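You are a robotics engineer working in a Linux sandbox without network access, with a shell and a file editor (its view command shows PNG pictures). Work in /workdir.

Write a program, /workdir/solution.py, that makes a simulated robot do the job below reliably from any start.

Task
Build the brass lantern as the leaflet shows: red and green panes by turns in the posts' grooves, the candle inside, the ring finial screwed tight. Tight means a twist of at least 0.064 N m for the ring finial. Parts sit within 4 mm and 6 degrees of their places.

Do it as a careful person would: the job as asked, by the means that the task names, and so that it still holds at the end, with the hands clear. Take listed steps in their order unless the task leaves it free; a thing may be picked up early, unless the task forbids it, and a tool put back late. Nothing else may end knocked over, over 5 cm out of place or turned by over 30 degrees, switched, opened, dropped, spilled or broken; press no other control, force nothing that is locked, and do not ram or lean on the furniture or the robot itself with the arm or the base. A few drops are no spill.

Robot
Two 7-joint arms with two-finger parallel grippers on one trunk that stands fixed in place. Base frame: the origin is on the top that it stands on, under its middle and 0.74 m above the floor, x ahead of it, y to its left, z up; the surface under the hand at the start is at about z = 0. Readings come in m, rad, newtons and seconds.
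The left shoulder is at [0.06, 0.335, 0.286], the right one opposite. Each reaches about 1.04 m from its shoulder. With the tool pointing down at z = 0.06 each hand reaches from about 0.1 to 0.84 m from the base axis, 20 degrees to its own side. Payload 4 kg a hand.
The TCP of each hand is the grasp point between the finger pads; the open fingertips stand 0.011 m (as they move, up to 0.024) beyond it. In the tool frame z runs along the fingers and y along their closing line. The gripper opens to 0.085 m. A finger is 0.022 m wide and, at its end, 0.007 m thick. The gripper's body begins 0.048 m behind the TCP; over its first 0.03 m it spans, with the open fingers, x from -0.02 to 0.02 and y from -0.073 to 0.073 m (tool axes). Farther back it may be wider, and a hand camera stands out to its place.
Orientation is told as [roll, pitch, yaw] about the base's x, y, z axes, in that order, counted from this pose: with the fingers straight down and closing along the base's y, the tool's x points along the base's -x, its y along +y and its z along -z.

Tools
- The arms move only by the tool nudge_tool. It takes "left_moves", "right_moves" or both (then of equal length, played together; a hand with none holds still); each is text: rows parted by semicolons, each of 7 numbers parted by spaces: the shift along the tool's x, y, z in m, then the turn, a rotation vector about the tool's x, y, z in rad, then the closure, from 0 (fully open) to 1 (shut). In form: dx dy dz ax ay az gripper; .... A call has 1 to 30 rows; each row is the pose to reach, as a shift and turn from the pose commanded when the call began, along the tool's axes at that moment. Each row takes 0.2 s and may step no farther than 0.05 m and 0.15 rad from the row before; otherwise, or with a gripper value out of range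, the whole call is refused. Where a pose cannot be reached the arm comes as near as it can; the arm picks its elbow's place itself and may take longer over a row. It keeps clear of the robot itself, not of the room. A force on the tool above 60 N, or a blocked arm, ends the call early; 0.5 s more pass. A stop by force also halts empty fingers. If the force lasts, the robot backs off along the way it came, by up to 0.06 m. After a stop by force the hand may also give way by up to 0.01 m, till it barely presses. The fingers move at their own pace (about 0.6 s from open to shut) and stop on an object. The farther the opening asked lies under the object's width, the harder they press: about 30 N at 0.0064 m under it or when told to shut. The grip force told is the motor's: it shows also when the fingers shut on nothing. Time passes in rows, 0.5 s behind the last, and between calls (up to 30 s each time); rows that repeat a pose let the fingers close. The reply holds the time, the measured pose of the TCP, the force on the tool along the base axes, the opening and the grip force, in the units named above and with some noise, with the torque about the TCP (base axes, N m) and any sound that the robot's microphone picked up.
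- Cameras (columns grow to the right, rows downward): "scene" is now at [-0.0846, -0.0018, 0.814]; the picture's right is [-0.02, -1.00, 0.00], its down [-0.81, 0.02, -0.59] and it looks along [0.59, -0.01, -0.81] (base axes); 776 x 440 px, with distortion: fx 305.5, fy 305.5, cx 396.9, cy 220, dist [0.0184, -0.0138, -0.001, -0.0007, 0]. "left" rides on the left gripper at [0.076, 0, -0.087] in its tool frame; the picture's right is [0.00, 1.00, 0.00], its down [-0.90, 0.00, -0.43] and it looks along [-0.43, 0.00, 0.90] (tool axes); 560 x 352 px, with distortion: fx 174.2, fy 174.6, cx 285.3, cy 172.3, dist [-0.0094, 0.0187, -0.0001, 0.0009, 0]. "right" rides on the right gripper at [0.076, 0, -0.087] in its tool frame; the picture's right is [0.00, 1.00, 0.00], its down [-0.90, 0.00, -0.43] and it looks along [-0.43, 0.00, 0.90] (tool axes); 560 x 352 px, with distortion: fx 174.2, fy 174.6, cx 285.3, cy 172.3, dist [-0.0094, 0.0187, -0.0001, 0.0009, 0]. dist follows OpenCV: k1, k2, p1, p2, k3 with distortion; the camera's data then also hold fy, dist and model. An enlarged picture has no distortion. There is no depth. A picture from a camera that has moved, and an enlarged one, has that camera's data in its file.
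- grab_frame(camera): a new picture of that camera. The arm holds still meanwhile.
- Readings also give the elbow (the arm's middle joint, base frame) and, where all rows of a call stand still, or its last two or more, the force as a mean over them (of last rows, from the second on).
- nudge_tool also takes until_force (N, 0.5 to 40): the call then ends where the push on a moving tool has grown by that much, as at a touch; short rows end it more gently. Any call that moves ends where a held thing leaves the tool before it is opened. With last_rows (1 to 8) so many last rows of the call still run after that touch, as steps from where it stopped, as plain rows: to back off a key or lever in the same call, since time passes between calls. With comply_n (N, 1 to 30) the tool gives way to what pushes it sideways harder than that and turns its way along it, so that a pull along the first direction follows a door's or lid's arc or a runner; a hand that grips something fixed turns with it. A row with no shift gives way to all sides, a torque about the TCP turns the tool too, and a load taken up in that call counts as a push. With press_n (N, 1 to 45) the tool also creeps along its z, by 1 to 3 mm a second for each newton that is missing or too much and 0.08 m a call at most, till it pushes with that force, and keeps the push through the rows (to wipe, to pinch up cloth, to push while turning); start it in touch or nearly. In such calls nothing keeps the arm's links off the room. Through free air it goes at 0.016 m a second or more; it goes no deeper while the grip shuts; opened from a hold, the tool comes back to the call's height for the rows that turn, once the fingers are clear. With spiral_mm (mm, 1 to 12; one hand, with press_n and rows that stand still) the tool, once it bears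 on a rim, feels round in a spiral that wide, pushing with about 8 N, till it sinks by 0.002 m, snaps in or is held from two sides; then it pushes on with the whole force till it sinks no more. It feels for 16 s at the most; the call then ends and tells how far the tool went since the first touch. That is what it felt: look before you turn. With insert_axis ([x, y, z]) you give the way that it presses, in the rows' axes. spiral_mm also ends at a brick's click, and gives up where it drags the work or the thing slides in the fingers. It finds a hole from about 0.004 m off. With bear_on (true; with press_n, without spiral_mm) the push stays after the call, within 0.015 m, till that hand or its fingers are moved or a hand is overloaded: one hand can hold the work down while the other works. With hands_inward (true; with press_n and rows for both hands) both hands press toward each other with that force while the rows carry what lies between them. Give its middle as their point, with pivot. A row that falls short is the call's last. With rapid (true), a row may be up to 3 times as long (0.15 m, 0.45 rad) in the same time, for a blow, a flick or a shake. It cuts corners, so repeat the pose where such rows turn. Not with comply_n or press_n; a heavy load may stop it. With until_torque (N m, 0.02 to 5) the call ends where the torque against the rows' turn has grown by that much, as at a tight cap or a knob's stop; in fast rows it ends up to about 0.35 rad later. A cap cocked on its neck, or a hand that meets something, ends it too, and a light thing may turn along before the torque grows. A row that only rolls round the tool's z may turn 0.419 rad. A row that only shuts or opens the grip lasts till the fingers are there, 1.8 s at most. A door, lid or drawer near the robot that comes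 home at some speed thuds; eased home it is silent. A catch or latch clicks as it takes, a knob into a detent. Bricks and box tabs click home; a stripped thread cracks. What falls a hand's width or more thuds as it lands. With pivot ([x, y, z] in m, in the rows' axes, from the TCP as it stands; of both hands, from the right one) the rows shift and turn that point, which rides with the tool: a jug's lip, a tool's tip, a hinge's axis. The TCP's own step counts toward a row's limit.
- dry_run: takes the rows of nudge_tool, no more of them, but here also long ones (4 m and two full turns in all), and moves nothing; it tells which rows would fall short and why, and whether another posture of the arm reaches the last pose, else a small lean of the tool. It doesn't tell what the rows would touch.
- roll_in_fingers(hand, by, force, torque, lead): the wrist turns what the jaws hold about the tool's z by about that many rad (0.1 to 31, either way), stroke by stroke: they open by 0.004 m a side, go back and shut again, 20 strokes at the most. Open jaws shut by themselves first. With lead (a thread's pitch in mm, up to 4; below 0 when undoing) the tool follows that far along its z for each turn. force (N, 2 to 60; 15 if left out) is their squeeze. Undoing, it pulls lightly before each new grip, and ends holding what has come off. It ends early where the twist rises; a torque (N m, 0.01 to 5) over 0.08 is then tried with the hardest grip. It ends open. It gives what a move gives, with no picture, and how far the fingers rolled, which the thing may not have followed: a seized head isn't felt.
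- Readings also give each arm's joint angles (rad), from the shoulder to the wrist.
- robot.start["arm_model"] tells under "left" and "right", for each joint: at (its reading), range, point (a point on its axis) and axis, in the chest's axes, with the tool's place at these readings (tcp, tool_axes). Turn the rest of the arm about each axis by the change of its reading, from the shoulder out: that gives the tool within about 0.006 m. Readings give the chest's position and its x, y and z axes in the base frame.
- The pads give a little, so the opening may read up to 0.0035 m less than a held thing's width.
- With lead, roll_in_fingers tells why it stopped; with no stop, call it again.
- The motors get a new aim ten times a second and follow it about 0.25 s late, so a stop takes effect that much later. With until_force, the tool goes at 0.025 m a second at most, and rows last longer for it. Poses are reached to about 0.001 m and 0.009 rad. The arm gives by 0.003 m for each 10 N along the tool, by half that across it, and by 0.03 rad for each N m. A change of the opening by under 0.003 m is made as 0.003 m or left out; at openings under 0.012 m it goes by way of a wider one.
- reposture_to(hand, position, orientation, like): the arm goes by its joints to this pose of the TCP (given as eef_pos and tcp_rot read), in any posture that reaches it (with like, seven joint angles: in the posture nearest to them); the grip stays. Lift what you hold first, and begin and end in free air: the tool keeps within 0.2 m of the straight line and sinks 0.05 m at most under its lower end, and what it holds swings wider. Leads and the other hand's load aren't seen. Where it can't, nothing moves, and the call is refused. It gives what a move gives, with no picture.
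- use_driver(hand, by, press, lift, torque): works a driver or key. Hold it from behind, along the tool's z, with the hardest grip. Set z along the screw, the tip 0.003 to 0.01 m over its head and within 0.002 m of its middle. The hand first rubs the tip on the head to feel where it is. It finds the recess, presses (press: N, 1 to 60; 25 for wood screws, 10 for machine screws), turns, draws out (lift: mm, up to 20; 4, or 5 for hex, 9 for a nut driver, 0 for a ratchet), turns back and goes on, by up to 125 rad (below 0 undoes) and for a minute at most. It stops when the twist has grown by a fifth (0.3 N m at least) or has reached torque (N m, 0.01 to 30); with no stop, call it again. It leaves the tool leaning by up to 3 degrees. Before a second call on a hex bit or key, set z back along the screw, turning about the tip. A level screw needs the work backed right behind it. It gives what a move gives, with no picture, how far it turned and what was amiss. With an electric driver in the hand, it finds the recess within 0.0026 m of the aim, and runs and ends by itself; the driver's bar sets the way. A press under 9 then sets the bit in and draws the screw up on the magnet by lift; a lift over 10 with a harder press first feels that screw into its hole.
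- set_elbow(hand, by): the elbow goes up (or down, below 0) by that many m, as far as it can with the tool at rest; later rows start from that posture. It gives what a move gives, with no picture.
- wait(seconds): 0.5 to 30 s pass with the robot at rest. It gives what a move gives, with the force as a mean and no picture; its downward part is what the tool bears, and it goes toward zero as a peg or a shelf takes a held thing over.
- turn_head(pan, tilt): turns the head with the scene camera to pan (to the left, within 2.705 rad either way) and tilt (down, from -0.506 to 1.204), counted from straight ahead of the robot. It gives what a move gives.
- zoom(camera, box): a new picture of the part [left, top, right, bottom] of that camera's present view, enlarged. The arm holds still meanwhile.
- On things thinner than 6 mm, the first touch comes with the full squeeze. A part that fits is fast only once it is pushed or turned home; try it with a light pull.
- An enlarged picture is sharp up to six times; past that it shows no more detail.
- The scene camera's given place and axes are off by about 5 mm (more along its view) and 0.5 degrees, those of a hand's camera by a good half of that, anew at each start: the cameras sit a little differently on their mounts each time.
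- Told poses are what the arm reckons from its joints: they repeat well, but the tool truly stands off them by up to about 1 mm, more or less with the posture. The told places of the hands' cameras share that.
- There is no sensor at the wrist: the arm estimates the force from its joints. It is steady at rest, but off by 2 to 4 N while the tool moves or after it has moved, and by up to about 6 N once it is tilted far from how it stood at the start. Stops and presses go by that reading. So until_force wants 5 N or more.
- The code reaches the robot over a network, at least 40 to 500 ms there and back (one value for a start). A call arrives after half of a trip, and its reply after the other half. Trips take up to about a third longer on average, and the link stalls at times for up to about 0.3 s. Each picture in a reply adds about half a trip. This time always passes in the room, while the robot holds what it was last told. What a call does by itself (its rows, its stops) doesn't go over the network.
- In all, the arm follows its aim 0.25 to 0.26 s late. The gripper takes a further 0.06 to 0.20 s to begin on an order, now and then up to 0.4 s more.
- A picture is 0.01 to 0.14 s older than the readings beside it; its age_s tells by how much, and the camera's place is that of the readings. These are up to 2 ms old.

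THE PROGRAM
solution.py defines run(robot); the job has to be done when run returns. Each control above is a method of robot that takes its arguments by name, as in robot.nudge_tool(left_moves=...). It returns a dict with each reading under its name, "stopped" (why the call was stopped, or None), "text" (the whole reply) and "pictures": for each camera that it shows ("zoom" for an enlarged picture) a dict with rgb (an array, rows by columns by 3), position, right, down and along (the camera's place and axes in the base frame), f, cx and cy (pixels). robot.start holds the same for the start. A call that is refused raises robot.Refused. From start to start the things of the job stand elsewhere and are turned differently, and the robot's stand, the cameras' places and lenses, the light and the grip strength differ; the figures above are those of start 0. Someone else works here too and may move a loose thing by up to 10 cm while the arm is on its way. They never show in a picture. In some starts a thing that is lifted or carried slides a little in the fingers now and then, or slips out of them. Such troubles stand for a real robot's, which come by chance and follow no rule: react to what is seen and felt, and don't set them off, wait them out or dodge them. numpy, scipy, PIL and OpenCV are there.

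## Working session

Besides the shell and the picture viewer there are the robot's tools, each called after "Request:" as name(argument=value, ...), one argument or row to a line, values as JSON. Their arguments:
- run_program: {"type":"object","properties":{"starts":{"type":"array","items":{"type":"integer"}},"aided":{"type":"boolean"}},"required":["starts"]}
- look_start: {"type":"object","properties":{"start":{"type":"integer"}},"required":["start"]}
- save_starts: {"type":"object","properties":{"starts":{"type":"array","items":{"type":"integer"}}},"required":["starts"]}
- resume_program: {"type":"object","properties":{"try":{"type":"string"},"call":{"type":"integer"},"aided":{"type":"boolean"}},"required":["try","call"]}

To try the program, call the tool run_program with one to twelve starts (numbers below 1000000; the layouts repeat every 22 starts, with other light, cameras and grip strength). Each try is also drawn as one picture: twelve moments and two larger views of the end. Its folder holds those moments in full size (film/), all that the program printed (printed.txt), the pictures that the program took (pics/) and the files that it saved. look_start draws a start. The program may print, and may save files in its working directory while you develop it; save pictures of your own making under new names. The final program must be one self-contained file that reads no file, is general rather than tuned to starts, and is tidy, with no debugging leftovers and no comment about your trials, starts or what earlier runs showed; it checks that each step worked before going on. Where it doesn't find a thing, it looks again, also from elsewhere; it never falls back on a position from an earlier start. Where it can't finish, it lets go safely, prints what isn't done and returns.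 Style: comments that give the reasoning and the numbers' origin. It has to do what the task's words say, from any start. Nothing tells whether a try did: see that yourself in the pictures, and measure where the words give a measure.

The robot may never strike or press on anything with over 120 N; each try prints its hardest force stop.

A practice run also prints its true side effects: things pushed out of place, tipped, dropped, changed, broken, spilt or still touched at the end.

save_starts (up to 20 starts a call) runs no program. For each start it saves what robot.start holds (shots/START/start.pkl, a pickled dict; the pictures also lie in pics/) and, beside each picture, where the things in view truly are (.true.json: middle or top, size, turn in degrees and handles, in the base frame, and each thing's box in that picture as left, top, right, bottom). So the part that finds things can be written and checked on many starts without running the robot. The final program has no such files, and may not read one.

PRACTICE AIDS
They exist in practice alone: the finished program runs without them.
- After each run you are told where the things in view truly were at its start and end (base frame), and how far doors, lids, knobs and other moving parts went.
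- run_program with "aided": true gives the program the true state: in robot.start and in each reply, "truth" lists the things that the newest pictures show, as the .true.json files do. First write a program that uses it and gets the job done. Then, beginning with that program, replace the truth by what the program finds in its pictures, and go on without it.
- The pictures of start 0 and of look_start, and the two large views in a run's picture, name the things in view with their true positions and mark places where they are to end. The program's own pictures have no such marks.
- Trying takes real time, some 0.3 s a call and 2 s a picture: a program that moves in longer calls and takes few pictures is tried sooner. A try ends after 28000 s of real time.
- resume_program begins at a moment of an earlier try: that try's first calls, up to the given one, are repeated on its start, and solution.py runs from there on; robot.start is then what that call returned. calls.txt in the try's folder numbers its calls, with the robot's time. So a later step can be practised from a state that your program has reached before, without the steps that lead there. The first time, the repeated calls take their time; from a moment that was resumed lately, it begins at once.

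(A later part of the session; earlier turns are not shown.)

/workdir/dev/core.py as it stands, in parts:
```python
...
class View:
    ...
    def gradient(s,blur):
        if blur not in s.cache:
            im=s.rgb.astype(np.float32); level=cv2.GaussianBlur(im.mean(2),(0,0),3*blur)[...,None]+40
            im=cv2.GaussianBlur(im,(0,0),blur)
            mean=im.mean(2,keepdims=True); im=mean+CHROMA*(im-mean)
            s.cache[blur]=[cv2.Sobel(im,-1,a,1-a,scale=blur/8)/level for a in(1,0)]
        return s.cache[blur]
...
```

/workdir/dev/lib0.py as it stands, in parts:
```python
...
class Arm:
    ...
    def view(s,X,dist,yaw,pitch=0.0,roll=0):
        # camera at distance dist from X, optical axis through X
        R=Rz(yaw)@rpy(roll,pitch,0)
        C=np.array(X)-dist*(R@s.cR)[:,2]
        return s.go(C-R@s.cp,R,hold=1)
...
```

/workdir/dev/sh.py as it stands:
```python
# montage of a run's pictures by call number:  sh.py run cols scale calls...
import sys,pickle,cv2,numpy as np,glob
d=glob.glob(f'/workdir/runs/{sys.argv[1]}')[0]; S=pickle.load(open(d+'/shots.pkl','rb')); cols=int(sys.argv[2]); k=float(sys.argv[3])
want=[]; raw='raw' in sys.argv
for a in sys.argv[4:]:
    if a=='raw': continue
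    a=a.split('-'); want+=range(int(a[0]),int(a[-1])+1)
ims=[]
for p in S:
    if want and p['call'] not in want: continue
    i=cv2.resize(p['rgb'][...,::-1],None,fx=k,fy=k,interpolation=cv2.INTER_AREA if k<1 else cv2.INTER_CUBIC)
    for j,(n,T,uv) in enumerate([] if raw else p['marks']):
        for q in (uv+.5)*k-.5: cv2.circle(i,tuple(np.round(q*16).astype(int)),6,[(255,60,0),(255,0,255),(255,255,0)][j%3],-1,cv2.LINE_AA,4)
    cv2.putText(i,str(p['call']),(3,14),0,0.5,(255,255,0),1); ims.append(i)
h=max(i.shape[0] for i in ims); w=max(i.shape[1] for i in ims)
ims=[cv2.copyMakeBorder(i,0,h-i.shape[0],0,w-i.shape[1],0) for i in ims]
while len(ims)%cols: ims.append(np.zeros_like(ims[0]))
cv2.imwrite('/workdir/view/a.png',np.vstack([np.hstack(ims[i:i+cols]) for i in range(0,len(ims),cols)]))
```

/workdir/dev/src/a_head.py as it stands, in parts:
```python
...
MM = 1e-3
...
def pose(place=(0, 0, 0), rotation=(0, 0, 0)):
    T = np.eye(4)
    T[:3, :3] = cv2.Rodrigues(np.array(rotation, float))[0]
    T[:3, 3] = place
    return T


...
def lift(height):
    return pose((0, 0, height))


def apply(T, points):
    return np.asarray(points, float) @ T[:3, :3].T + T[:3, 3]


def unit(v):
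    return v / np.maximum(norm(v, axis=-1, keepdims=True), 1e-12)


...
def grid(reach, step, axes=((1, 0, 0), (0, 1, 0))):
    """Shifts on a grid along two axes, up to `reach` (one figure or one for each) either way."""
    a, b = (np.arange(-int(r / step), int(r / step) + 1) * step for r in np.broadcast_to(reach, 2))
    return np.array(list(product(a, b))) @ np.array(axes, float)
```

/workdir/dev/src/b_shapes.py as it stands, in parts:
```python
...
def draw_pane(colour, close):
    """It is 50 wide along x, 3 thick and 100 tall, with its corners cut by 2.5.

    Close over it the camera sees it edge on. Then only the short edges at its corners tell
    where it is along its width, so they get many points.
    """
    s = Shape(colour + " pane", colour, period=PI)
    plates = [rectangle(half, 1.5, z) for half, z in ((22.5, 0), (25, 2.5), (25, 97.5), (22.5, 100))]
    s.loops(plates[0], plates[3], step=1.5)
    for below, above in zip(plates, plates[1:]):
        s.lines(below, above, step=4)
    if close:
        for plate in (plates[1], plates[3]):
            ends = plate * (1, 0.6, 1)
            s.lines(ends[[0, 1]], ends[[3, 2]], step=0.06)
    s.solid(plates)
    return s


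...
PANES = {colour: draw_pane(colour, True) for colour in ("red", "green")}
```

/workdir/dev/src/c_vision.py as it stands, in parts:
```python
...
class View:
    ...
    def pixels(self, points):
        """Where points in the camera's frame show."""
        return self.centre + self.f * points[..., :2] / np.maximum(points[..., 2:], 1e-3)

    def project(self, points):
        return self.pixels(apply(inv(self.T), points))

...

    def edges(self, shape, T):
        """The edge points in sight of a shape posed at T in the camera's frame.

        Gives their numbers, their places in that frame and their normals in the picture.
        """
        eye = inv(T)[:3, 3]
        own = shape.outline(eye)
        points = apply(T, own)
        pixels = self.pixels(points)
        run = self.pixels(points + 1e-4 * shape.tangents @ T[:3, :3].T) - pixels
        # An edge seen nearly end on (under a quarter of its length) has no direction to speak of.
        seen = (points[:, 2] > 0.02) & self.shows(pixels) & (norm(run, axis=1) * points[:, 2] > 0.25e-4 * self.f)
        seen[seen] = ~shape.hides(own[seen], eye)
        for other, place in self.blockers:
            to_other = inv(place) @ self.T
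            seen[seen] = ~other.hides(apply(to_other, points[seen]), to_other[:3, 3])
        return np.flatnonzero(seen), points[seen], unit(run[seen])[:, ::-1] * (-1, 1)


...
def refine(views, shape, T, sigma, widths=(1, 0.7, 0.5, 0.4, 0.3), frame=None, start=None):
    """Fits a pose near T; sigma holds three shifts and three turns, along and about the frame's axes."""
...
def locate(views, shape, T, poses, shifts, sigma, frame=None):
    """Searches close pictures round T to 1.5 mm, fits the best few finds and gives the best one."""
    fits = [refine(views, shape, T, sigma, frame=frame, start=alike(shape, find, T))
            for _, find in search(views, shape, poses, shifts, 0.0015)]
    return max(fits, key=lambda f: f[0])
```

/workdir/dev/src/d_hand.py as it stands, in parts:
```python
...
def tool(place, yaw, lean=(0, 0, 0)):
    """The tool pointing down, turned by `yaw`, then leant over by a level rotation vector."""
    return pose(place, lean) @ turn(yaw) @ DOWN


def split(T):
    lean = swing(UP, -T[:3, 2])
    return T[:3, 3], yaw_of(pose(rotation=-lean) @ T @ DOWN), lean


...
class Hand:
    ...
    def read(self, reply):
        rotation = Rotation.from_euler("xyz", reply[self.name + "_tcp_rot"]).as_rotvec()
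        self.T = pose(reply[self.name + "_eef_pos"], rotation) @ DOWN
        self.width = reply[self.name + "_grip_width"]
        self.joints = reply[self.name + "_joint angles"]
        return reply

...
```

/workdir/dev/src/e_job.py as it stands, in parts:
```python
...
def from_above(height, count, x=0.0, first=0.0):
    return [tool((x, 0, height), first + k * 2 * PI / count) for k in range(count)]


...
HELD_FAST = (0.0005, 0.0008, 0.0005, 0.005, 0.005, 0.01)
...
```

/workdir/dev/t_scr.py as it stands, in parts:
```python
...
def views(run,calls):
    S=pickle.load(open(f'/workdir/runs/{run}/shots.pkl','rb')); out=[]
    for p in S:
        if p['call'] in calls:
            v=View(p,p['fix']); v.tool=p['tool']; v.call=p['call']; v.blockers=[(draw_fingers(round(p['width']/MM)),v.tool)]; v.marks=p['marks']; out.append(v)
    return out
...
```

```bash
cd /workdir && grep -v '   \. \| cal ' runs/018_start6/log.txt | grep -i "survey\|finial\|plan\|set down" | cut -c1-330; echo; awk '/^\[9[4-9] |^\[10[0-3] /' runs/018_start1/log.txt | cut -c1-250; grep -h "survey post" runs/018_start17/log.txt runs/018_start1/log.txt | cut -c1-420
```

```text
[10 22] survey base [(0.81, '[568.  72.   0.] y12.0 t0.0')]
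[26 52] survey crown [(0.87, '[625. 395.   4.] y40.0 t0.0')]
[26 52] survey red pane [(0.81, '[574. 239.   8.] y90.0 t0.0'), (0.72, '[436. 242.   8.] y90.0 t0.0')]
[26 52] survey green pane [(0.77, '[469. 242.   8.] y90.0 t0.0'), (0.74, '[541. 239.   8.] y90.0 t0.0'), (0.68, '[505. 242.   8.] y90.0 t0.0')]
[43 83] survey post [(0.76, '[ 511. -108.    9.] y0.0 t0.0'), (0.74, '[ 511. -159.    9.] y0.0 t0.0'), (0.73, '[ 454. -108.    9.] y0.0 t0.0'), (0.72, '[ 454. -159.    9.] y0.0 t0.0'), (0.68, '[ 454. -213.    9.] y0.0 t0.0'), (0.65, '[ 511. -213.    9.] y0.0 t0.0')]
[43 83] survey roof [(0.69, '[ 445. -300.    4.] y24.0 t0.0')]
[43 83] survey candle [(0.78, '[ 574. -201.    4.] y0.0 t0.0'), (0.43, '[ 736.  -204.    14.5] y-153.4 t90.0')]
[43 83] survey cup [(0.79, '[ 634. -282.    4.] y0.0 t0.0'), (0.61, '[ 580. -138.    6.] y45.0 t20.1')]
[43 83] survey finial [(0.68, '[ 586.5 -154.7   17.9] y-143.4 t90.0')]
[45 97] believe finial 0.68 tint 0.96 [ 587.9 -157.4   24.3] y-82.2 t89.6 [-0.17  0.98  0.01]
[47 100] believe finial 0.7 tint 0.96 [ 587.8 -157.3   24.2] y-78.4 t89.5 [-0.17  0.99  0.01]
[47 100] plan 3.41 True [ 562.5 -300.     8. ] y-90.0 t0.0
[54 117] set down [ 563.2 -300.1    7.4] y-89.8 t0.2
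[58 126] believe finial 0.86 tint 0.92 [ 562.7 -298.5    9.9] y67.5 t3.7 [0.06 0.   1.  ]
[60 129] believe finial 0.0 tint 0.0 [ 562.7 -298.5    9.6] y67.5 t3.7 [ 0.06 -0.    1.  ]
[60 129] TROUBLE the finial is not where it was seen
[220 389] set down [575.7 237.3  28.6] y87.9 t0.2
[249 436] survey red pane [(0.77, '[610. 236.   8.] y90.0 t0.0')]
[314 542] STATE finial
[318 547] survey finial [(0.55, '[ 562. -255.    4.] y22.5 t0.0')]
[320 555] believe finial 0.75 tint 0.96 [ 561.6 -232.1   23.8] y90.9 t89.6 [-0.   -1.    0.01]
[320 555] TROUBLE the finial lies on its side
[321 558] STATE finial
[323 560] believe finial 0.74 tint 0.96 [ 561.1 -232.4   23.5] y0.2 t89.3 [-0.   -1.    0.01]
[325 563] believe finial 0.59 tint 0.94 [ 561.3 -232.6   22.6] y0.2 t89.3 [-0.   -1.    0.01]
[325 563] plan 0.19 True [ 502.5 -300.     8. ] y-90.0 t0.0
[333 588] set down [ 503.1 -300.1    9.4] y-90.2 t0.2
[337 595] believe finial 0.86 tint 0.93 [ 503.  -300.3    9.8] y90.0 t3.5 [0.06 0.01 1.  ]
[339 598] believe finial 0.64 tint 0.92 [ 504.3 -299.9   10.3] y90.5 t0.4 [ 0.01 -0.    1.  ]
[341 601] believe finial 0.86 tint 0.93 [ 503.  -300.3   10. ] y90.0 t3.6 [0.06 0.01 1.  ]
[343 604] believe finial 0.68 tint 0.93 [ 504.4 -299.8    9.6] y90.0 t0.4 [ 0.   -0.01  1.  ]
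[350 617] put finial False [-0.5  0.3  7.4]
[361 810] see finial 0.61 top [ 2.1 -0.2  0.9] [ 0.6 -0.2  0. ]

[94 195]    . nudge r [ 0.4498 -0.3108  0.1258] F [-0.6, 0.7, 2.4] w 0.0156 q7 1.201  
[94 195] gripped 0.0156 [ 449.8 -310.8  125.8] y89.7 t179.3
[95 199]    . nudge r [ 0.5962 -0.0187  0.1564] F [0.8, -0.4, 2.1] w 0.0156 q7 1.25  
[96 199] held 0.5 [-0.5 -0.7 -0.2] [0.1 0.1 0.1]
[96 199] held 0.53 [-2.1 -0.7  1.8] [0.1 0.9 0.4]
[96 199] see base 0.54 top [ 0.1 -0.  -0. ] [-0. -0.  0.]
[97 202]    . nudge r [ 0.5986 -0.0193  0.1492] F [1.0, -0.5, 2.5] w 0.0156 q7 1.243  
[98 204]    . nudge r [ 0.5981 -0.0191  0.1394] F [1.5, 0.4, 2.9] w 0.0156 q7 1.239 stopped in row 7 (right hand): the force on the tool changed by as much as was asked; the  
[98 204] put post False [ 1.3 -0.5  9.5]
[99 222]    . nudge r [ 0.5993 -0.0182  0.129 ] F [-3.2, -0.9, 7.9] w 0.0156 q7 1.23  {'the right tool went since the first touch': [0.0011, 0.001, -0.0009]}
[99 222]    T ["right joints allow a turn about the tool's z of: [4.887, -2.094]", 'the right tool went since the first touch: [0.0011, 0.001, -0.0009]']
[100 224]    . nudge r [ 0.5996 -0.0187  0.1289] F [-0.1, 0.3, 0.5] w 0.0156 q7 1.248 stopped in row 3 (right hand): the force on the tool changed by as much as was asked; the  
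[100 224] put post True [ 2.8 -0.1 -1. ]
[101 225]    . nudge r [ 0.6003 -0.0179  0.1287] F [0.7, -1.1, 0.3] w 0.0343 q7 1.243  
[102 226]    . nudge r [ 0.5981 -0.0188  0.1858] F [1.3, 0.1, 3.1] w 0.0343 q7 1.278  
[103 226] see post 0.66 top [ 0.  -1.  -1.1] [ 0.2 -0.3 -0.2]
[103 226] STATE post
[43 83] survey post [(0.69, '[ 448. -258.    9.] y-80.0 t0.0'), (0.65, '[ 451. -309.    9.] y0.0 t0.0'), (0.64, '[ 508. -255.    9.] y0.0 t0.0'), (0.63, '[ 508. -360.    9.] y0.0 t0.0'), (0.6, '[ 451. -363.    9.] y-20.0 t0.0'), (0.56, '[ 508. -309.    9.] y0.0 t0.0')]
[155 293] survey post [(0.54, '[ 439.  -253.1    9. ] y140.0 t0.0'), (0.43, '[ 327.  -228.6   10.3] y-105.0 t90.0')]
[162 308] survey post [(0.48, '[ 322.  -252.5   10.3] y90.0 t90.0'), (0.45, '[ 442.  -255.5    9. ] y0.0 t0.0')]
[169 322] survey post [(0.43, '[ 442.  -253.9    9. ] y20.0 t0.0')]
[43 87] survey post [(0.69, '[ 451. -204.    9.] y0.0 t0.0'), (0.67, '[ 508. -204.    9.] y0.0 t0.0'), (0.65, '[ 451. -255.    9.] y0.0 t0.0'), (0.63, '[ 451. -309.    9.] y0.0 t0.0'), (0.57, '[ 505. -255.    9.] y20.0 t0.0'), (0.57, '[ 505. -312.    9.] y-60.0 t0.0')]
[158 325] survey post [(0.51, '[ 502.  -308.5    9. ] y0.0 t0.0'), (0.44, '[ 292.  -542.5   10.3] y90.0 t90.0')]
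```

```bash
cd /workdir && python3 dev/sh.py '018_start6' 3 0.8 41 43 45 47 49 51 53 55 57 59 61 316 318 320 325
```

```text
(no output)
```

View /workdir/view/a.png

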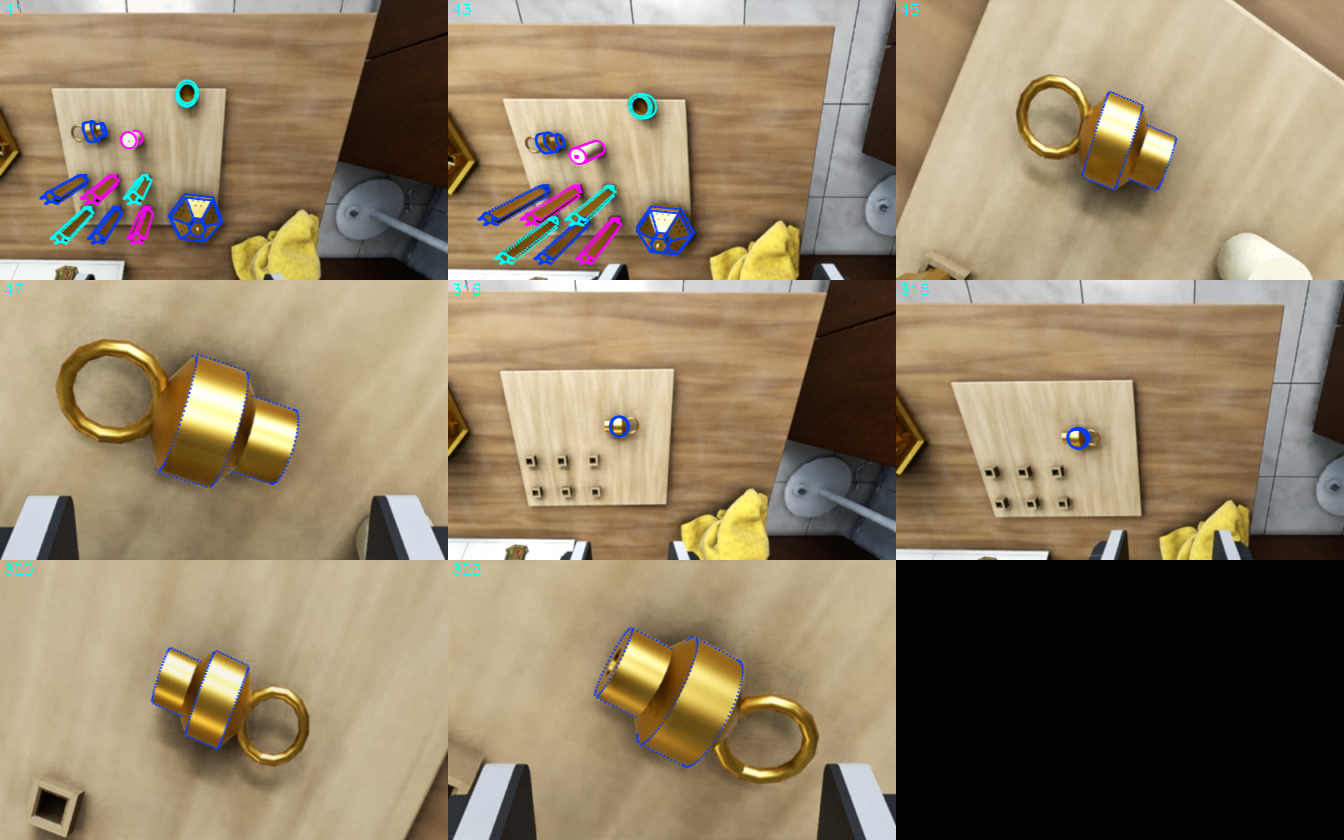

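```bash
cd /workdir && python3 dev/sh.py '018_start6' 3 0.8 58-72; awk '/^\[4[89] |^\[5[0-9] |^\[6[0-4] /' runs/018_start6/log.txt | cut -c1-170; ls runs/018_start6/film; sed -n 54,64p runs/018_start6/calls.txt | cut -c1-200
```

```text
[48 100]    T ['every row is in reach']
[49 105]    . nudge r [ 0.5795 -0.1189  0.1942] F [0.9, -1.2, 0.4] w 0.0504 q7 0.935  
[50 106]    . nudge r [ 0.5829 -0.1199  0.0644] F [0.4, -0.5, 0.8] w 0.0504 q7 0.806  
[51 108]    . nudge r [ 0.5828 -0.1318  0.0371] F [0.4, -2.0, -0.1] w 0.0504 q7 0.777  
[52 109]    . nudge r [ 0.5828 -0.1316  0.0373] F [0.0, -1.8, -0.4] w 0.0281 q7 0.777  
[52 109] gripped 0.0281 [ 582.8 -131.6   37.3] y99.8 t155.4
[53 114]    . nudge r [ 0.5638 -0.3135  0.0461] F [0.8, -2.6, -0.8] w 0.0281 q7 2.026  
[54 117]    . nudge r [ 0.5632 -0.3128  0.0334] F [-1.0, -1.4, 1.8] w 0.0281 q7 2.037 stopped in row 9 (right hand): the force on the tool changed by as much as was asked
[54 117] set down [ 563.2 -300.1    7.4] y-89.8 t0.2
[55 118]    . nudge r [ 0.5632 -0.3128  0.0333] F [-1.2, -1.2, 1.2] w 0.0504 q7 2.037  
[56 120]    . nudge r [ 0.5632 -0.3492  0.05  ] F [-1.1, -2.0, 1.6] w 0.0504 q7 2.035  
[57 126]    . nudge r [ 0.4838 -0.3007  0.1898] F [0.2, -1.0, 0.1] w 0.0504 q7 -0.154  
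[58 126] believe finial 0.86 tint 0.92 [ 562.7 -298.5    9.9] y67.5 t3.7 [0.06 0.   1.  ]
[59 129]    . nudge r [ 0.5645 -0.2975  0.087 ] F [0.3, -1.1, 0.2] w 0.0504 q7 -0.169  
[60 129] believe finial 0.0 tint 0.0 [ 562.7 -298.5    9.6] y67.5 t3.7 [ 0.06 -0.    1.  ]
[60 129] TROUBLE the finial is not where it was seen
[61 130]    . nudge r [ 0.5637 -0.2983  0.1275] F [-0.2, -1.2, -1.0] w 0.0504 q7 -0.176  
[61 130] STATE cup
[62 132]    . nudge r [ 0.5541 -0.2817  0.1896] F [-0.9, -1.6, -0.2] w 0.0504 q7 -0.199  
[63 132] believe cup 0.87 tint 1.0 [ 635.  -280.9    7.9] y-0.0 t0.4 [-0.01  0.    1.  ]
[64 135]    . nudge r [ 0.6338 -0.2805  0.0815] F [-0.1, -1.7, -0.1] w 0.0508 q7 0.272  
00_0s.png
01_35s.png
02_68s.png
03_105s.png
04_143s.png
05_185s.png
06_242s.png
07_300s.png
08_372s.png
09_465s.png
10_617s.png
11_814s.png
54 117.0 s nudge_tool
55 118.2 s nudge_tool
56 119.8 s nudge_tool
57 126.2 s nudge_tool
58 126.3 s zoom
59 128.7 s nudge_tool
60 128.8 s zoom
61 130.1 s nudge_tool
62 131.6 s nudge_tool
63 131.7 s zoom
64 134.6 s nudge_tool
```

View /workdir/view/a.png

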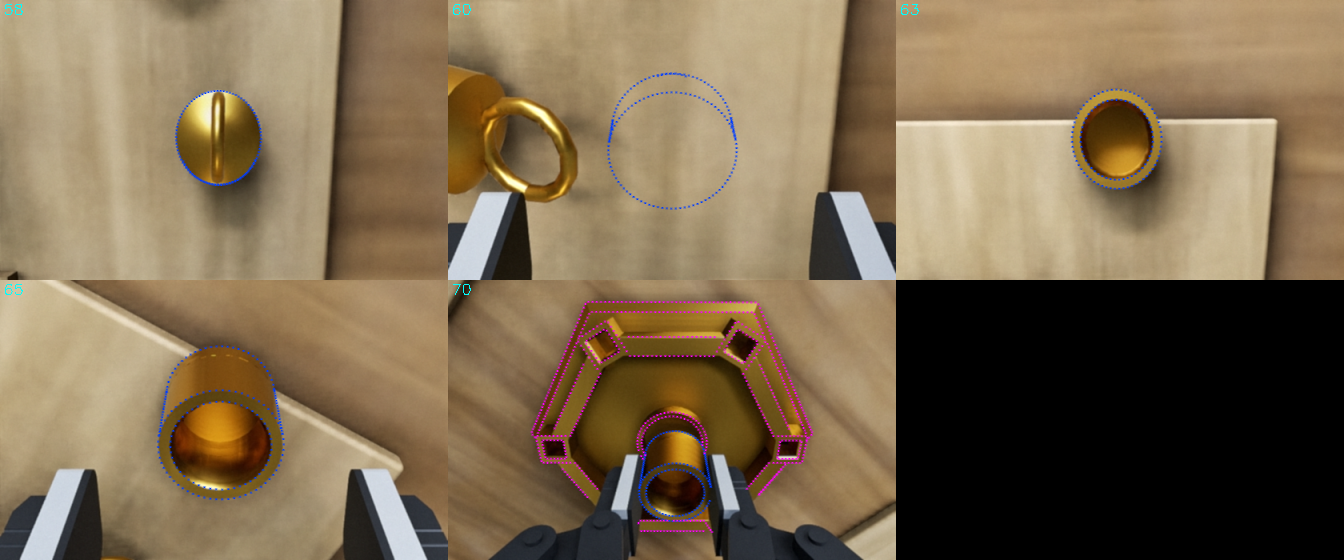

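```bash
cd /workdir && python3 - <<'E'
import pickle,cv2,numpy as np
ims=[]
for s in (3,6,17,8):
    d=pickle.load(open(f'shots/{s}/start.pkl','rb'))['pictures']
    ims.append(d['scene']['rgb'][180:420,220:580,::-1])
a=np.hstack([np.vstack(ims[:2]),np.vstack(ims[2:])])
cv2.imwrite('view/b.png',cv2.resize(a,None,fx=1.6,fy=1.6,interpolation=cv2.INTER_CUBIC))
E
python3 dev/sh.py '018_start3' 2 1.0 raw 12 20 326 332
```

```text
(no output)
```

View /workdir/view/b.png

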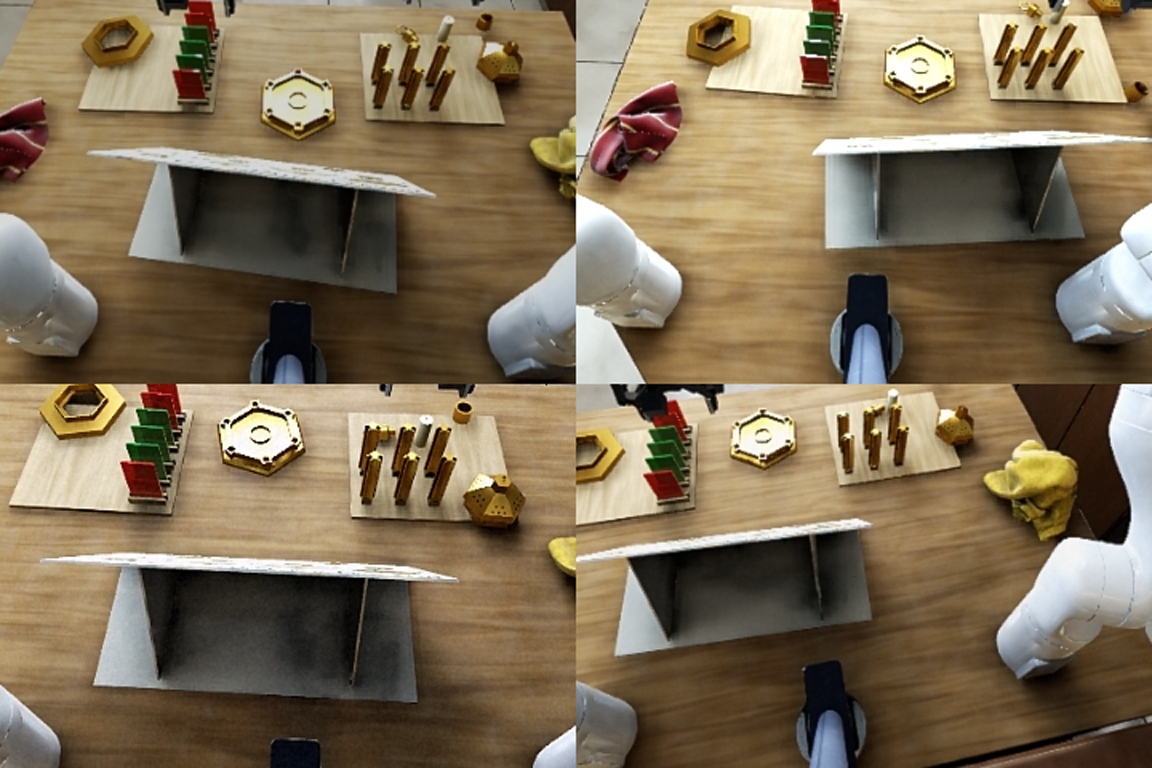

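```bash
cd /workdir && python3 - <<'E'
import re
p='dev/src/b_shapes.py'; s=open(p).read()
s=s.replace("with its corners cut by 2.5.","with its corners cut by 2.").replace("((22.5, 0), (25, 2.5), (25, 97.5), (22.5, 100))","((23, 0), (25, 2), (25, 98), (23, 100))")
open(p,'w').write(s)
p='dev/src/c_vision.py'; s=open(p).read()
s=s.replace('''    def edges(self, shape, T):
''','''    def strip_end(self, colour, end, outward):
        """How many pixels beyond `end` a narrow red or green strip ends."""
        r, g, _ = np.log(cv2.GaussianBlur(self.rgb.astype(np.float32), (0, 0), 0.6) + 6).transpose(2, 0, 1)
        along = np.arange(-32, 32, 0.25)
        flanks = np.outer((0, -1, 1), outward[::-1] * (-1, 1)) * self.f / 60
        u, v = np.moveaxis(end + along[:, None] * outward + flanks[:, None], -1, 0).astype("f")
        hue = cv2.remap(r - g if colour == "red" else g - r, u, v, cv2.INTER_LINEAR, borderMode=cv2.BORDER_REPLICATE)
        # What lies behind shows through the glass, but also beside it, so the difference leaves it out.
        excess = hue[0] - hue[1:].mean(0)
        rough = along[np.argmax(np.cumsum(excess - 0.35 * np.median(excess[:80])))]
        return along[np.argmin(np.gradient(hue[0]) * (abs(along - rough) < 2.5))]

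    def edges(self, shape, T):
''')
open(p,'w').write(s)
E
cat > dev/t_pane5.py <<'E'
exec(open('/workdir/dev/t_pane3.py').read().split("if __name__=='__main__':\n  for c,h")[0])
def see_pane(shape, view, T):
    pads=view.tool@lift(0.014)
    _, T = refine([view], draw_pane(shape.colour, False), T, HELD_FAST, frame=pads)
    near = np.sign(T[:3, 0] @ pads[:3, 0])
    corners = apply(T, [(0.025 * near, 0, 0.002), (-0.024 * near, 0, 0.099)])
    ends = view.project(corners); way = unit(ends[0] - ends[1])
    beyond = [sign * view.strip_end(shape.colour, end, sign * way) for sign, end in zip((1, -1), ends)]
    axes = pads[:3, [0, 2]].T
    rates = np.array([(view.project(corners + MM * axis) - ends) @ way for axis in axes]).T / MM
    return pose(np.linalg.solve(rates, beyond) @ axes) @ T
V=[]
for run in ('018_start17','018_start6','018_start1','018_start3'):
    S=pickle.load(open(f'/workdir/runs/{run}/shots.pkl','rb'))
    calls=[p['call'] for p in S if p['width']<0.004 and p['marks']]
    for v in views(run,calls):
        T=v.tool@inv(from_above(0.105,2)[0]); col=v.marks[0][0].split()[0]
        U=see_pane(PANES[col],v,T); print(run[4:],v.call,col,((inv(v.tool)@U)[:3,3]*1000).round(1))
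E
python3 dev/t_pane5.py | column -c 200
```

```text
bash: column: command not found
Exception ignored on flushing sys.stdout:
BrokenPipeError: [Errno 32] Broken pipe
```

```bash
cd /workdir && python3 dev/t_pane5.py | paste - - -
```

```text
start17 189 red [  0.7  -0.1 106.6]	start17 193 red [  0.   -0.2 107.2]	start17 197 red [  0.6   0.  106.6]
start17 218 green [  0.3  -0.2 106.5]	start17 237 red [-18.1   0.1 122.3]	start17 249 green [  0.9  -0.7 106. ]
start17 253 green [  0.8  -0.7 106.1]	start17 265 red [ -0.1  -0.8 105.9]	start17 269 red [ -0.1  -0.4 106.3]
start17 282 green [ -9.7  -0.6 119.3]	start17 286 green [ -6.8  -0.9 105.9]	start17 290 green [ -7.9  -1.  109.3]
start17 332 green [ -3.3  -0.4 112.4]	start17 336 green [ -1.9  -1.1 107.3]	start17 340 green [ -2.5  -1.  107.8]
start6 172 red [  0.1   0.7 105.7]	start6 176 red [ -0.4   1.  106.2]	start6 180 red [ -0.4   0.8 105.8]
start6 192 green [ -0.7   0.6 106.7]	start6 196 green [ -1.    0.7 107. ]	start6 208 red [-12.8   0.6 117.7]
start6 212 red [-12.1   0.8 116.9]	start6 216 red [ -0.8   0.8 106.4]	start6 233 green [ -0.3   0.4 106. ]
start6 256 red [ -0.4   0.8 106. ]	start6 260 red [ -1.    0.4 106.6]	start6 272 green [ -0.3   0.5 106.5]
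start6 276 green [  0.3   0.8 105.5]	start6 280 green [ -0.5   0.8 106.7]	start1 182 red [  0.3  -0.1 106.6]
start1 194 green [  1.5  -0.1 106.2]	start1 206 red [  0.8  -0.2 106.5]	start1 218 green [ -0.3  -0.5 106.9]
start1 234 red [ -0.2  -0.6 106.5]	start1 247 green [ -0.8  -0.9 105.3]	start1 251 green [ -1.   -0.9 105.7]
start1 255 green [ -1.2  -0.9 105.8]	start3 172 red [  1.2   0.6 111.4]	start3 176 red [  1.8   0.4 111. ]
start3 180 red [  1.7   0.2 111.2]	start3 192 green [ -2.3   0.3 106.3]	start3 204 red [  2.    0.4 110.1]
start3 208 red [ -8.3   0.5 120.1]	start3 220 green [ -3.7   0.1 104.8]	start3 224 green [ -3.9   0.1 105.1]
start3 228 green [ -4.3  -0.1 105.5]	start3 245 red [ -1.7   0.5 106.7]	start3 249 red [ -0.6   0.1 105.8]
start3 253 red [ -8.7   0.4 113.4]	start3 272 green [ -1.7   0.4 107.8]	
```

```bash
cd /workdir && cat > dev/t_pane6.py <<'E'
exec(open('/workdir/dev/t_pane5.py').read().split("V=[]\nfor run")[0])
np.set_printoptions(precision=1,linewidth=250)
for run,calls in (('018_start17',(189,237,282,332)),('018_start6',(208,256)),('018_start3',(208,253))):
    for v in views(run,calls):
        T=v.tool@inv(from_above(0.105,2)[0]); col=v.marks[0][0].split()[0]; pads=v.tool@lift(.014)
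        _, T = refine([v], draw_pane(col, False), T, HELD_FAST, frame=pads)
        near = np.sign(T[:3, 0] @ pads[:3, 0]); corners = apply(T, [(0.025 * near, 0, 0.002), (-0.024 * near, 0, 0.099)])
        ends = v.project(corners); way = unit(ends[0] - ends[1])
        r, g, b = np.log(cv2.GaussianBlur(v.rgb.astype(np.float32), (0, 0), 0.6) + 6).transpose(2, 0, 1)
        for end,o in ((ends[0],way),):
            along=np.arange(-32,32,2.); flanks = np.outer((0, -1, 1), o[::-1] * (-1, 1)) * v.f / 60
            u, w = np.moveaxis(end + along[:, None] * o + flanks[:, None], -1, 0).astype("f")
            hue = cv2.remap(r - g if col == "red" else g - r, u, w, cv2.INTER_LINEAR)
            print(run,v.call,col); print(' c',(hue[0]*10).round().astype(int)); print(' f',(hue[1:].mean(0)*10).round().astype(int))
E
python3 dev/t_pane6.py
```

```text
018_start17 189 red
 c [8 7 6 6 6 5 5 5 5 5 7 8 8 7 7 7 6 4 3 3 3 3 3 3 3 3 3 3 3 3 3 3]
 f [4 4 4 4 4 4 4 4 4 5 5 5 5 4 4 5 4 4 4 3 4 4 4 4 4 4 3 3 3 3 3 3]
018_start17 237 red
 c [10  6  5  5  5  5  5  5  4  4  4  4  4  4  4  4  4  4  3  3  3  3  3  3  3  3  3  2  3  3  3  2]
 f [6 6 5 5 5 5 6 6 6 5 5 5 5 5 5 3 3 3 3 3 3 3 3 3 3 3 2 3 3 3 3 3]
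018_start17 282 green
 c [ 6  6  6  6  6  6  6  6  5  3 -1 -4 -5 -6 -5 -5 -4 -4 -4 -4 -4 -4 -4 -4 -4 -4 -4 -4 -4 -4 -4 -4]
 f [-5 -5 -5 -5 -5 -5 -5 -6 -6 -6 -6 -6 -6 -5 -5 -5 -4 -4 -4 -4 -4 -4 -4 -4 -4 -4 -4 -4 -4 -4 -4 -3]
018_start17 332 green
 c [ 3  3  2  1  1  1  1  1  1  0  0  0  2  4  2 -2 -4 -4 -4 -4 -4 -4 -4 -4 -4 -4 -3 -3 -3 -3 -3 -3]
 f [-3 -4 -4 -4 -4 -4 -4 -4 -4 -4 -4 -4 -4 -4 -4 -4 -4 -4 -4 -4 -4 -4 -4 -4 -4 -4 -3 -3 -3 -3 -3 -3]
018_start6 208 red
 c [10  9  5  5  5  5  5  4  4  4  4  4  4  4  4  4  4  3  3  3  3  3  3  2  2  2  2  2  2  2  2  2]
 f [4 4 4 4 5 5 4 5 4 5 5 4 5 5 5 5 4 4 3 3 3 3 3 3 2 2 2 2 3 3 2 2]
018_start6 256 red
 c [ 7  7  7  7  7  6  7 13 15 15 15 15 14 14 14 11  6  5  4  4  4  4  4  4  4  4  4  4  4  4  4  4]
 f [5 5 5 5 5 5 5 5 5 5 5 5 5 5 5 5 4 4 5 4 4 4 4 4 4 4 4 3 3 4 4 4]
018_start3 208 red
 c [12 12  7  6  6  6  6  6  6  6  5  5  5  5  5  5  5  5  4  5  4  3  3  3  3  3  3  3  3  3  3  3]
 f [6 6 6 6 6 6 6 5 5 5 5 5 5 6 5 5 5 5 5 5 4 3 3 3 3 3 3 3 3 3 3 3]
018_start3 253 red
 c [9 9 9 9 9 9 9 9 9 8 5 5 5 5 4 4 4 3 3 3 3 3 2 2 2 2 2 2 2 2 2 2]
 f [5 5 4 4 4 4 4 4 4 4 4 4 4 4 4 3 3 3 3 3 3 3 2 2 2 2 2 2 2 2 3 3]
```

```bash
cd /workdir && python3 - <<'E'
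p='dev/src/c_vision.py'; s=open(p).read()
a=s.index("    def strip_end("); b=s.index("    def edges(self, shape, T):")
s=s[:a]+'''    def profile(self, pixels):
        """The logarithms of the colours at the pixels."""
        image = np.log(cv2.GaussianBlur(self.rgb.astype(np.float32), (0, 0), 0.6) + 15)
        u, v = np.moveaxis(pixels, -1, 0).astype("f")
        return cv2.remap(image, u, v, cv2.INTER_LINEAR, borderMode=cv2.BORDER_REPLICATE)

'''+s[b:]
s+='''

def slide_of_pane(view, colour, T):
    """How far a pane in the fingers has slid from T in its own plane.

    The hand's camera sees it edge on, as a strip. One end of that is the near corner of its foot,
    the other the far corner of its top; the two rays lie 30 degrees apart.
    """
    near = np.sign(T[:3, 0] @ view.tool[:3, 0])
    corners = apply(T, [(0.025 * near, 0, 0.002), (-0.024 * near, 0, 0.099)])
    ends = view.project(corners)
    way = unit(ends[0] - ends[1])
    along = np.arange(-0.09, 0.09, 0.0005) * view.f  # 12 mm either way at the top
    aside = np.outer((0, -1, 1), way[::-1] * (-1, 1)) * view.f / 60  # twice its half thickness at the foot
    foot, top = (view.profile(end + along[:, None] * way + aside[:, None]) for end in ends)
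    # At the foot the glass may look pale, so it is told by differing at all from what lies beside it.
    differs = np.minimum(norm(foot[0] - foot[1:].mean(0), axis=1), 0.4) - 0.17
    steps = norm(np.gradient(foot[0], axis=0), axis=1) * (abs(along - along[np.argmax(np.cumsum(differs))]) < 2.5)
    hue = (top[0, :, 0] - top[0, :, 1]) * (1 if colour == "red" else -1)
    axes = T[:3, [0, 2]].T
    rates = np.array([(view.project(corners + MM * axis) - ends) @ way for axis in axes]).T / MM
    return np.linalg.solve(rates, along[[np.argmax(steps), np.argmax(np.gradient(hue))]]) @ axes
'''
open(p,'w').write(s)
p='dev/t_pane5.py'; s=open(p).read()
a=s.index("    near = np.sign"); b=s.index("V=[]")
s=s[:a]+"    return pose(slide_of_pane(view,shape.colour,T))@T\n"+s[b:]
open(p,'w').write(s)
E
python3 dev/t_pane5.py | paste - - -
```

```text
start17 189 red [22.  -0.1 87.3]	start17 193 red [20.8 -0.2 88.4]	start17 197 red [20.6 -0.  88.3]
start17 218 green [20.  -0.2 88.4]	start17 237 red [  1.2   0.1 104.4]	start17 249 green [19.  -0.6 89.2]
start17 253 green [15.3 -0.7 92.8]	start17 265 red [18.5 -0.8 89. ]	start17 269 red [21.5 -0.4 86.5]
start17 282 green [24.6 -0.6 76.9]	start17 286 green [13.8 -0.8 86.9]	start17 290 green [16.  -0.9 84.8]
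start17 332 green [14.  -0.5 92.7]	start17 336 green [21.3 -1.  85.9]	start17 340 green [21.5 -0.9 85.6]
start6 172 red [24.9  0.7 82.4]	start6 176 red [23.6  0.9 83.7]	start6 180 red [23.6  0.8 83.3]
start6 192 green [23.2  0.6 84.2]	start6 196 green [23.1  0.6 84.4]	start6 208 red [18.6  0.6 88. ]
start6 212 red [21.9  0.7 84.8]	start6 216 red [24.3  0.9 82.9]	start6 233 green [23.6  0.4 83.3]
start6 256 red [23.3  0.7 83.5]	start6 260 red [24.1  0.5 83. ]	start6 272 green [18.8  0.5 88.3]
start6 276 green [23.8  0.7 83.4]	start6 280 green [23.   0.7 84.5]	start1 182 red [19.6 -0.  89.2]
start1 194 green [23.3 -0.2 86.6]	start1 206 red [21.9 -0.3 87.4]	start1 218 green [21.3 -0.5 87.3]
start1 234 red [20.7 -0.6 87.7]	start1 247 green [14.  -0.9 92. ]	start1 251 green [22.2 -1.  85. ]
start1 255 green [21.4 -1.  85.6]	start3 172 red [16.4  0.6 97.1]	start3 176 red [20.6  0.3 93.7]
start3 180 red [19.8  0.1 94.4]	start3 192 green [22.8  0.2 83.2]	start3 204 red [16.6  0.3 96.7]
start3 208 red [19.9  0.4 93.8]	start3 220 green [21.6  0.1 81.5]	start3 224 green [ 3.7  0.  98. ]
start3 228 green [22.4 -0.1 81.2]	start3 245 red [20.6  0.3 86.1]	start3 249 red [23.1  0.  84.1]
start3 253 red [ 6.5  0.4 99.1]	start3 272 green [20.3  0.3 87.2]	
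```

```bash
cd /workdir && python3 - <<'E'
p='dev/src/c_vision.py'; s=open(p).read()
a=s.index("    # At the foot the glass may look pale"); b=s.index("    hue = (top[0")
s=s[:a]+'''    # The foot may look pale. It ends at the last step in colour that does not also run beside the strip.
    steps = norm(np.roll(foot, -6, 1) - np.roll(foot, 6, 1), axis=2)[:, 6:-6]
    steps = np.pad(steps[0] - steps[1:].min(0), 6)
    last = along[np.flatnonzero(steps >= min(0.2, 0.7 * steps.max()))[-1]]
    steps *= abs(along - last) < 3
'''+s[b:]
open(p,'w').write(s)
E
python3 dev/t_pane5.py | paste - - -
```

```text
start17 189 red [ -9.4  -0.1 115.6]	start17 193 red [-12.7  -0.2 118.6]	start17 197 red [  0.4   0.  106.6]
start17 218 green [  0.7  -0.2 106. ]	start17 237 red [  0.9   0.1 104.8]	start17 249 green [  0.7  -0.7 105.9]
start17 253 green [  1.3  -0.7 105.5]	start17 265 red [  0.2  -0.8 105.6]	start17 269 red [  0.4  -0.4 105.7]
start17 282 green [ 2.  -0.6 97.6]	start17 286 green [ -6.3  -0.8 105.3]	start17 290 green [ -6.7  -1.  105.5]
start17 332 green [ -1.6  -0.4 107. ]	start17 336 green [16.6 -1.  90.2]	start17 340 green [20.1 -0.9 86.9]
start6 172 red [  1.5   0.7 104.3]	start6 176 red [ -0.9   1.  106.6]	start6 180 red [ -0.7   0.8 106.2]
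start6 192 green [22.8  0.6 84.6]	start6 196 green [ -0.3   0.7 106.3]	start6 208 red [ -0.2   0.6 105.6]
start6 212 red [ -0.2   0.8 105.6]	start6 216 red [21.5  0.9 85.5]	start6 233 green [  2.5   0.4 103.2]
start6 256 red [  2.7   0.7 102.9]	start6 260 red [23.9  0.5 83.2]	start6 272 green [ -0.1   0.5 106.1]
start6 276 green [21.   0.7 86. ]	start6 280 green [21.7  0.7 85.8]	start1 182 red [  0.5  -0.1 106.4]
start1 194 green [22.9 -0.2 87. ]	start1 206 red [20.7 -0.3 88.5]	start1 218 green [  0.4  -0.5 106.1]
start1 234 red [ -0.1  -0.6 106.4]	start1 247 green [ -0.9  -0.9 105.3]	start1 251 green [ -0.8  -0.9 105.5]
start1 255 green [ -1.   -0.9 105.5]	start3 172 red [  1.7   0.6 110.6]	start3 176 red [  1.9   0.4 110.9]
start3 180 red [  1.6   0.2 111.1]	start3 192 green [ -2.    0.4 105.9]	start3 204 red [  1.7   0.4 110.3]
start3 208 red [  3.8   0.5 108.6]	start3 220 green [ -2.1   0.1 103.2]	start3 224 green [18.3  0.  84.7]
start3 228 green [22.3 -0.1 81.4]	start3 245 red [20.5  0.3 86.2]	start3 249 red [ -1.5   0.2 106.6]
start3 253 red [21.4  0.3 85.4]	start3 272 green [ -0.    0.4 105.8]	
```

```bash
cd /workdir && python3 - <<'E'
p='dev/src/c_vision.py'; s=open(p).read()
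a=s.index("    def profile("); b=s.index("    def edges(self, shape, T):"); s=s[:a]+s[b:]
s=s[:s.index("\n\ndef slide_of_pane")]
open(p,'w').write(s)
E
tail -4 dev/src/c_vision.py; cat > dev/t_pane5.py <<'E'
exec(open('/workdir/dev/t_pane3.py').read().split("if __name__=='__main__':\n  for c,h")[0])
for run in ('018_start17','018_start6','018_start1','018_start3'):
    S=pickle.load(open(f'/workdir/runs/{run}/shots.pkl','rb'))
    calls=[p['call'] for p in S if p['width']<0.004 and p['marks']]
    for v in views(run,calls):
        z=106.2
        if run=='018_start3': z={172:111,176:111,180:111,204:110.3,208:110.3,220:105,224:105,228:105}.get(v.call,z)
        o=[]
        for dz in (-0.8,0.8):
            T=v.tool@inv(from_above((z+dz)*MM,2)[0]); col=v.marks[0][0].split()[0]; pads=v.tool@lift(.014)
            s,U=locate([v],PANES[col],T,[T],grid((0.012,0),0.001,pads[:3,[0,2]].T),(0.005,0.001,0.0005,0.005,0.008,0.01),pads)
            o.append('%.2f %s'%(s,((inv(v.tool)@U)[:3,3]*1000).round(1)))
        print(run[9:],v.call,col[0],*o)
E
python3 dev/t_pane5.py | paste - - -
```

```text
    fits = [refine(views, shape, T, sigma, frame=frame, start=alike(shape, find, T))
            for _, find in search(views, shape, poses, shifts, 0.0015)]
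    return max(fits, key=lambda f: f[0])

17 189 r 0.68 [  0.9  -0.2 104.2] 0.65 [  0.3  -0.1 106.8]	17 193 r 0.61 [  0.7  -0.3 105.7] 0.61 [  0.4  -0.3 106.8]	17 197 r 0.64 [  0.7  -0.1 105.7] 0.65 [  0.4  -0.1 106.8]
17 218 g 0.81 [  0.7  -0.2 105.9] 0.81 [  0.5  -0.2 106.3]	17 237 r 0.80 [  0.8  -0.  105.1] 0.76 [  0.5   0.  105.6]	17 249 g 0.72 [  1.1  -0.8 103.9] 0.61 [  0.5  -0.7 107.1]
17 253 g 0.75 [  1.5  -0.8 103.8] 0.67 [  0.8  -0.8 107.1]	17 265 r 0.75 [  0.3  -0.8 105.6] 0.73 [  0.1  -0.8 106.1]	17 269 r 0.74 [  0.4  -0.5 105.8] 0.74 [  0.1  -0.5 106.3]
17 282 g 0.64 [ -6.1  -0.4 104.6] 0.63 [ -6.5  -0.3 106.2]	17 286 g 0.67 [ -6.2  -0.5 104.5] 0.61 [ -6.5  -0.5 105.1]	17 290 g 0.63 [ -6.3  -0.7 104.6] 0.62 [ -6.7  -0.5 106.2]
17 332 g 0.64 [ -1.2  -0.5 105.1] 0.61 [ -1.6  -0.5 106.8]	17 336 g 0.66 [ -0.9  -0.9 104.7] 0.57 [ -1.1  -0.9 105.3]	17 340 g 0.65 [ -1.   -0.8 104.7] 0.58 [ -1.2  -0.8 105.4]
6 172 r 0.68 [ -0.3   0.8 103.9] 0.59 [ -1.    0.8 107.2]	6 176 r 0.62 [ -0.1   0.9 103.8] 0.61 [ -0.7   0.8 106.5]	6 180 r 0.66 [ -0.6   0.8 105.7] 0.65 [ -1.    0.8 106.5]
6 192 g 0.79 [ -0.6   0.6 106.4] 0.82 [ -0.9   0.6 106.9]	6 196 g 0.78 [ -0.8   0.7 106.4] 0.82 [ -1.1   0.7 106.9]	6 208 r 0.69 [ -0.2   0.6 105.5] 0.67 [ -0.5   0.6 106.2]
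6 212 r 0.75 [ -0.2   0.8 105.7] 0.75 [ -0.6   0.8 106.3]	6 216 r 0.84 [ -0.2   0.8 105.8] 0.84 [ -0.5   0.8 106.3]	6 233 g 0.73 [  0.1   0.5 103.8] 0.67 [ -0.6   0.5 107.1]
6 256 r 0.67 [ -0.5   0.8 105.9] 0.67 [ -0.8   0.8 106.5]	6 260 r 0.71 [ -0.9   0.5 105.8] 0.70 [ -1.2   0.4 106.4]	6 272 g 0.73 [ -0.3   0.5 106.1] 0.74 [ -0.6   0.6 106.7]
6 276 g 0.83 [ -0.2   0.8 105.8] 0.83 [ -0.4   0.8 106.4]	6 280 g 0.84 [ -0.3   0.8 105.8] 0.83 [ -0.6   0.7 106.4]	1 182 r 0.59 [  0.9  -0.1 105.8] 0.60 [  0.6  -0.1 106.5]
1 194 g 0.74 [  0.7  -0.2 106.5] 0.78 [  0.5  -0.2 107.1]	1 206 r 0.72 [  0.8  -0.3 106.4] 0.75 [  0.4  -0.2 107.1]	1 218 g 0.73 [  0.4  -0.5 106. ] 0.73 [  0.1  -0.4 106.7]
1 234 r 0.65 [  0.2  -0.6 105.8] 0.65 [ -0.2  -0.6 106.5]	1 247 g 0.63 [ -0.8  -0.8 105.5] 0.61 [ -1.   -0.8 106.1]	1 251 g 0.63 [ -0.6  -0.9 105.2] 0.60 [ -0.9  -0.9 105.9]
1 255 g 0.63 [ -0.9  -0.9 105.6] 0.61 [ -1.2  -0.9 106.2]	3 172 r 0.73 [  2.1   0.7 109.9] 0.68 [  1.8   0.7 110.5]	3 176 r 0.78 [  2.2   0.5 110. ] 0.72 [  2.    0.5 110.5]
3 180 r 0.76 [  2.    0.3 110.1] 0.71 [  1.8   0.3 110.6]	3 192 g 0.71 [ -2.2   0.3 105.9] 0.74 [ -2.4   0.3 106.4]	3 204 r 0.69 [  1.9   0.4 109.7] 0.68 [  1.5   0.4 110.4]
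3 208 r 0.79 [  1.6   0.5 110.1] 0.79 [  1.4   0.5 110.6]	3 220 g 0.65 [ -2.1   0.1 103.8] 0.65 [ -4.3   0.  105.4]	3 224 g 0.66 [ -3.8  -0.  104.4] 0.65 [ -4.1  -0.1 105.1]
3 228 g 0.63 [ -3.6   0.1 102.7] 0.61 [ -4.1   0.1 105.5]	3 245 r 0.68 [ -1.1   0.5 106. ] 0.69 [ -1.4   0.4 106.5]	3 249 r 0.58 [ -0.    0.  105.6] 0.59 [ -1.8   0.1 106.8]
3 253 r 0.68 [ -1.1   0.4 106.1] 0.69 [ -1.4   0.4 106.7]	3 272 g 0.74 [ -1.4   0.4 106.6] 0.78 [ -1.7   0.4 107.1]	
```

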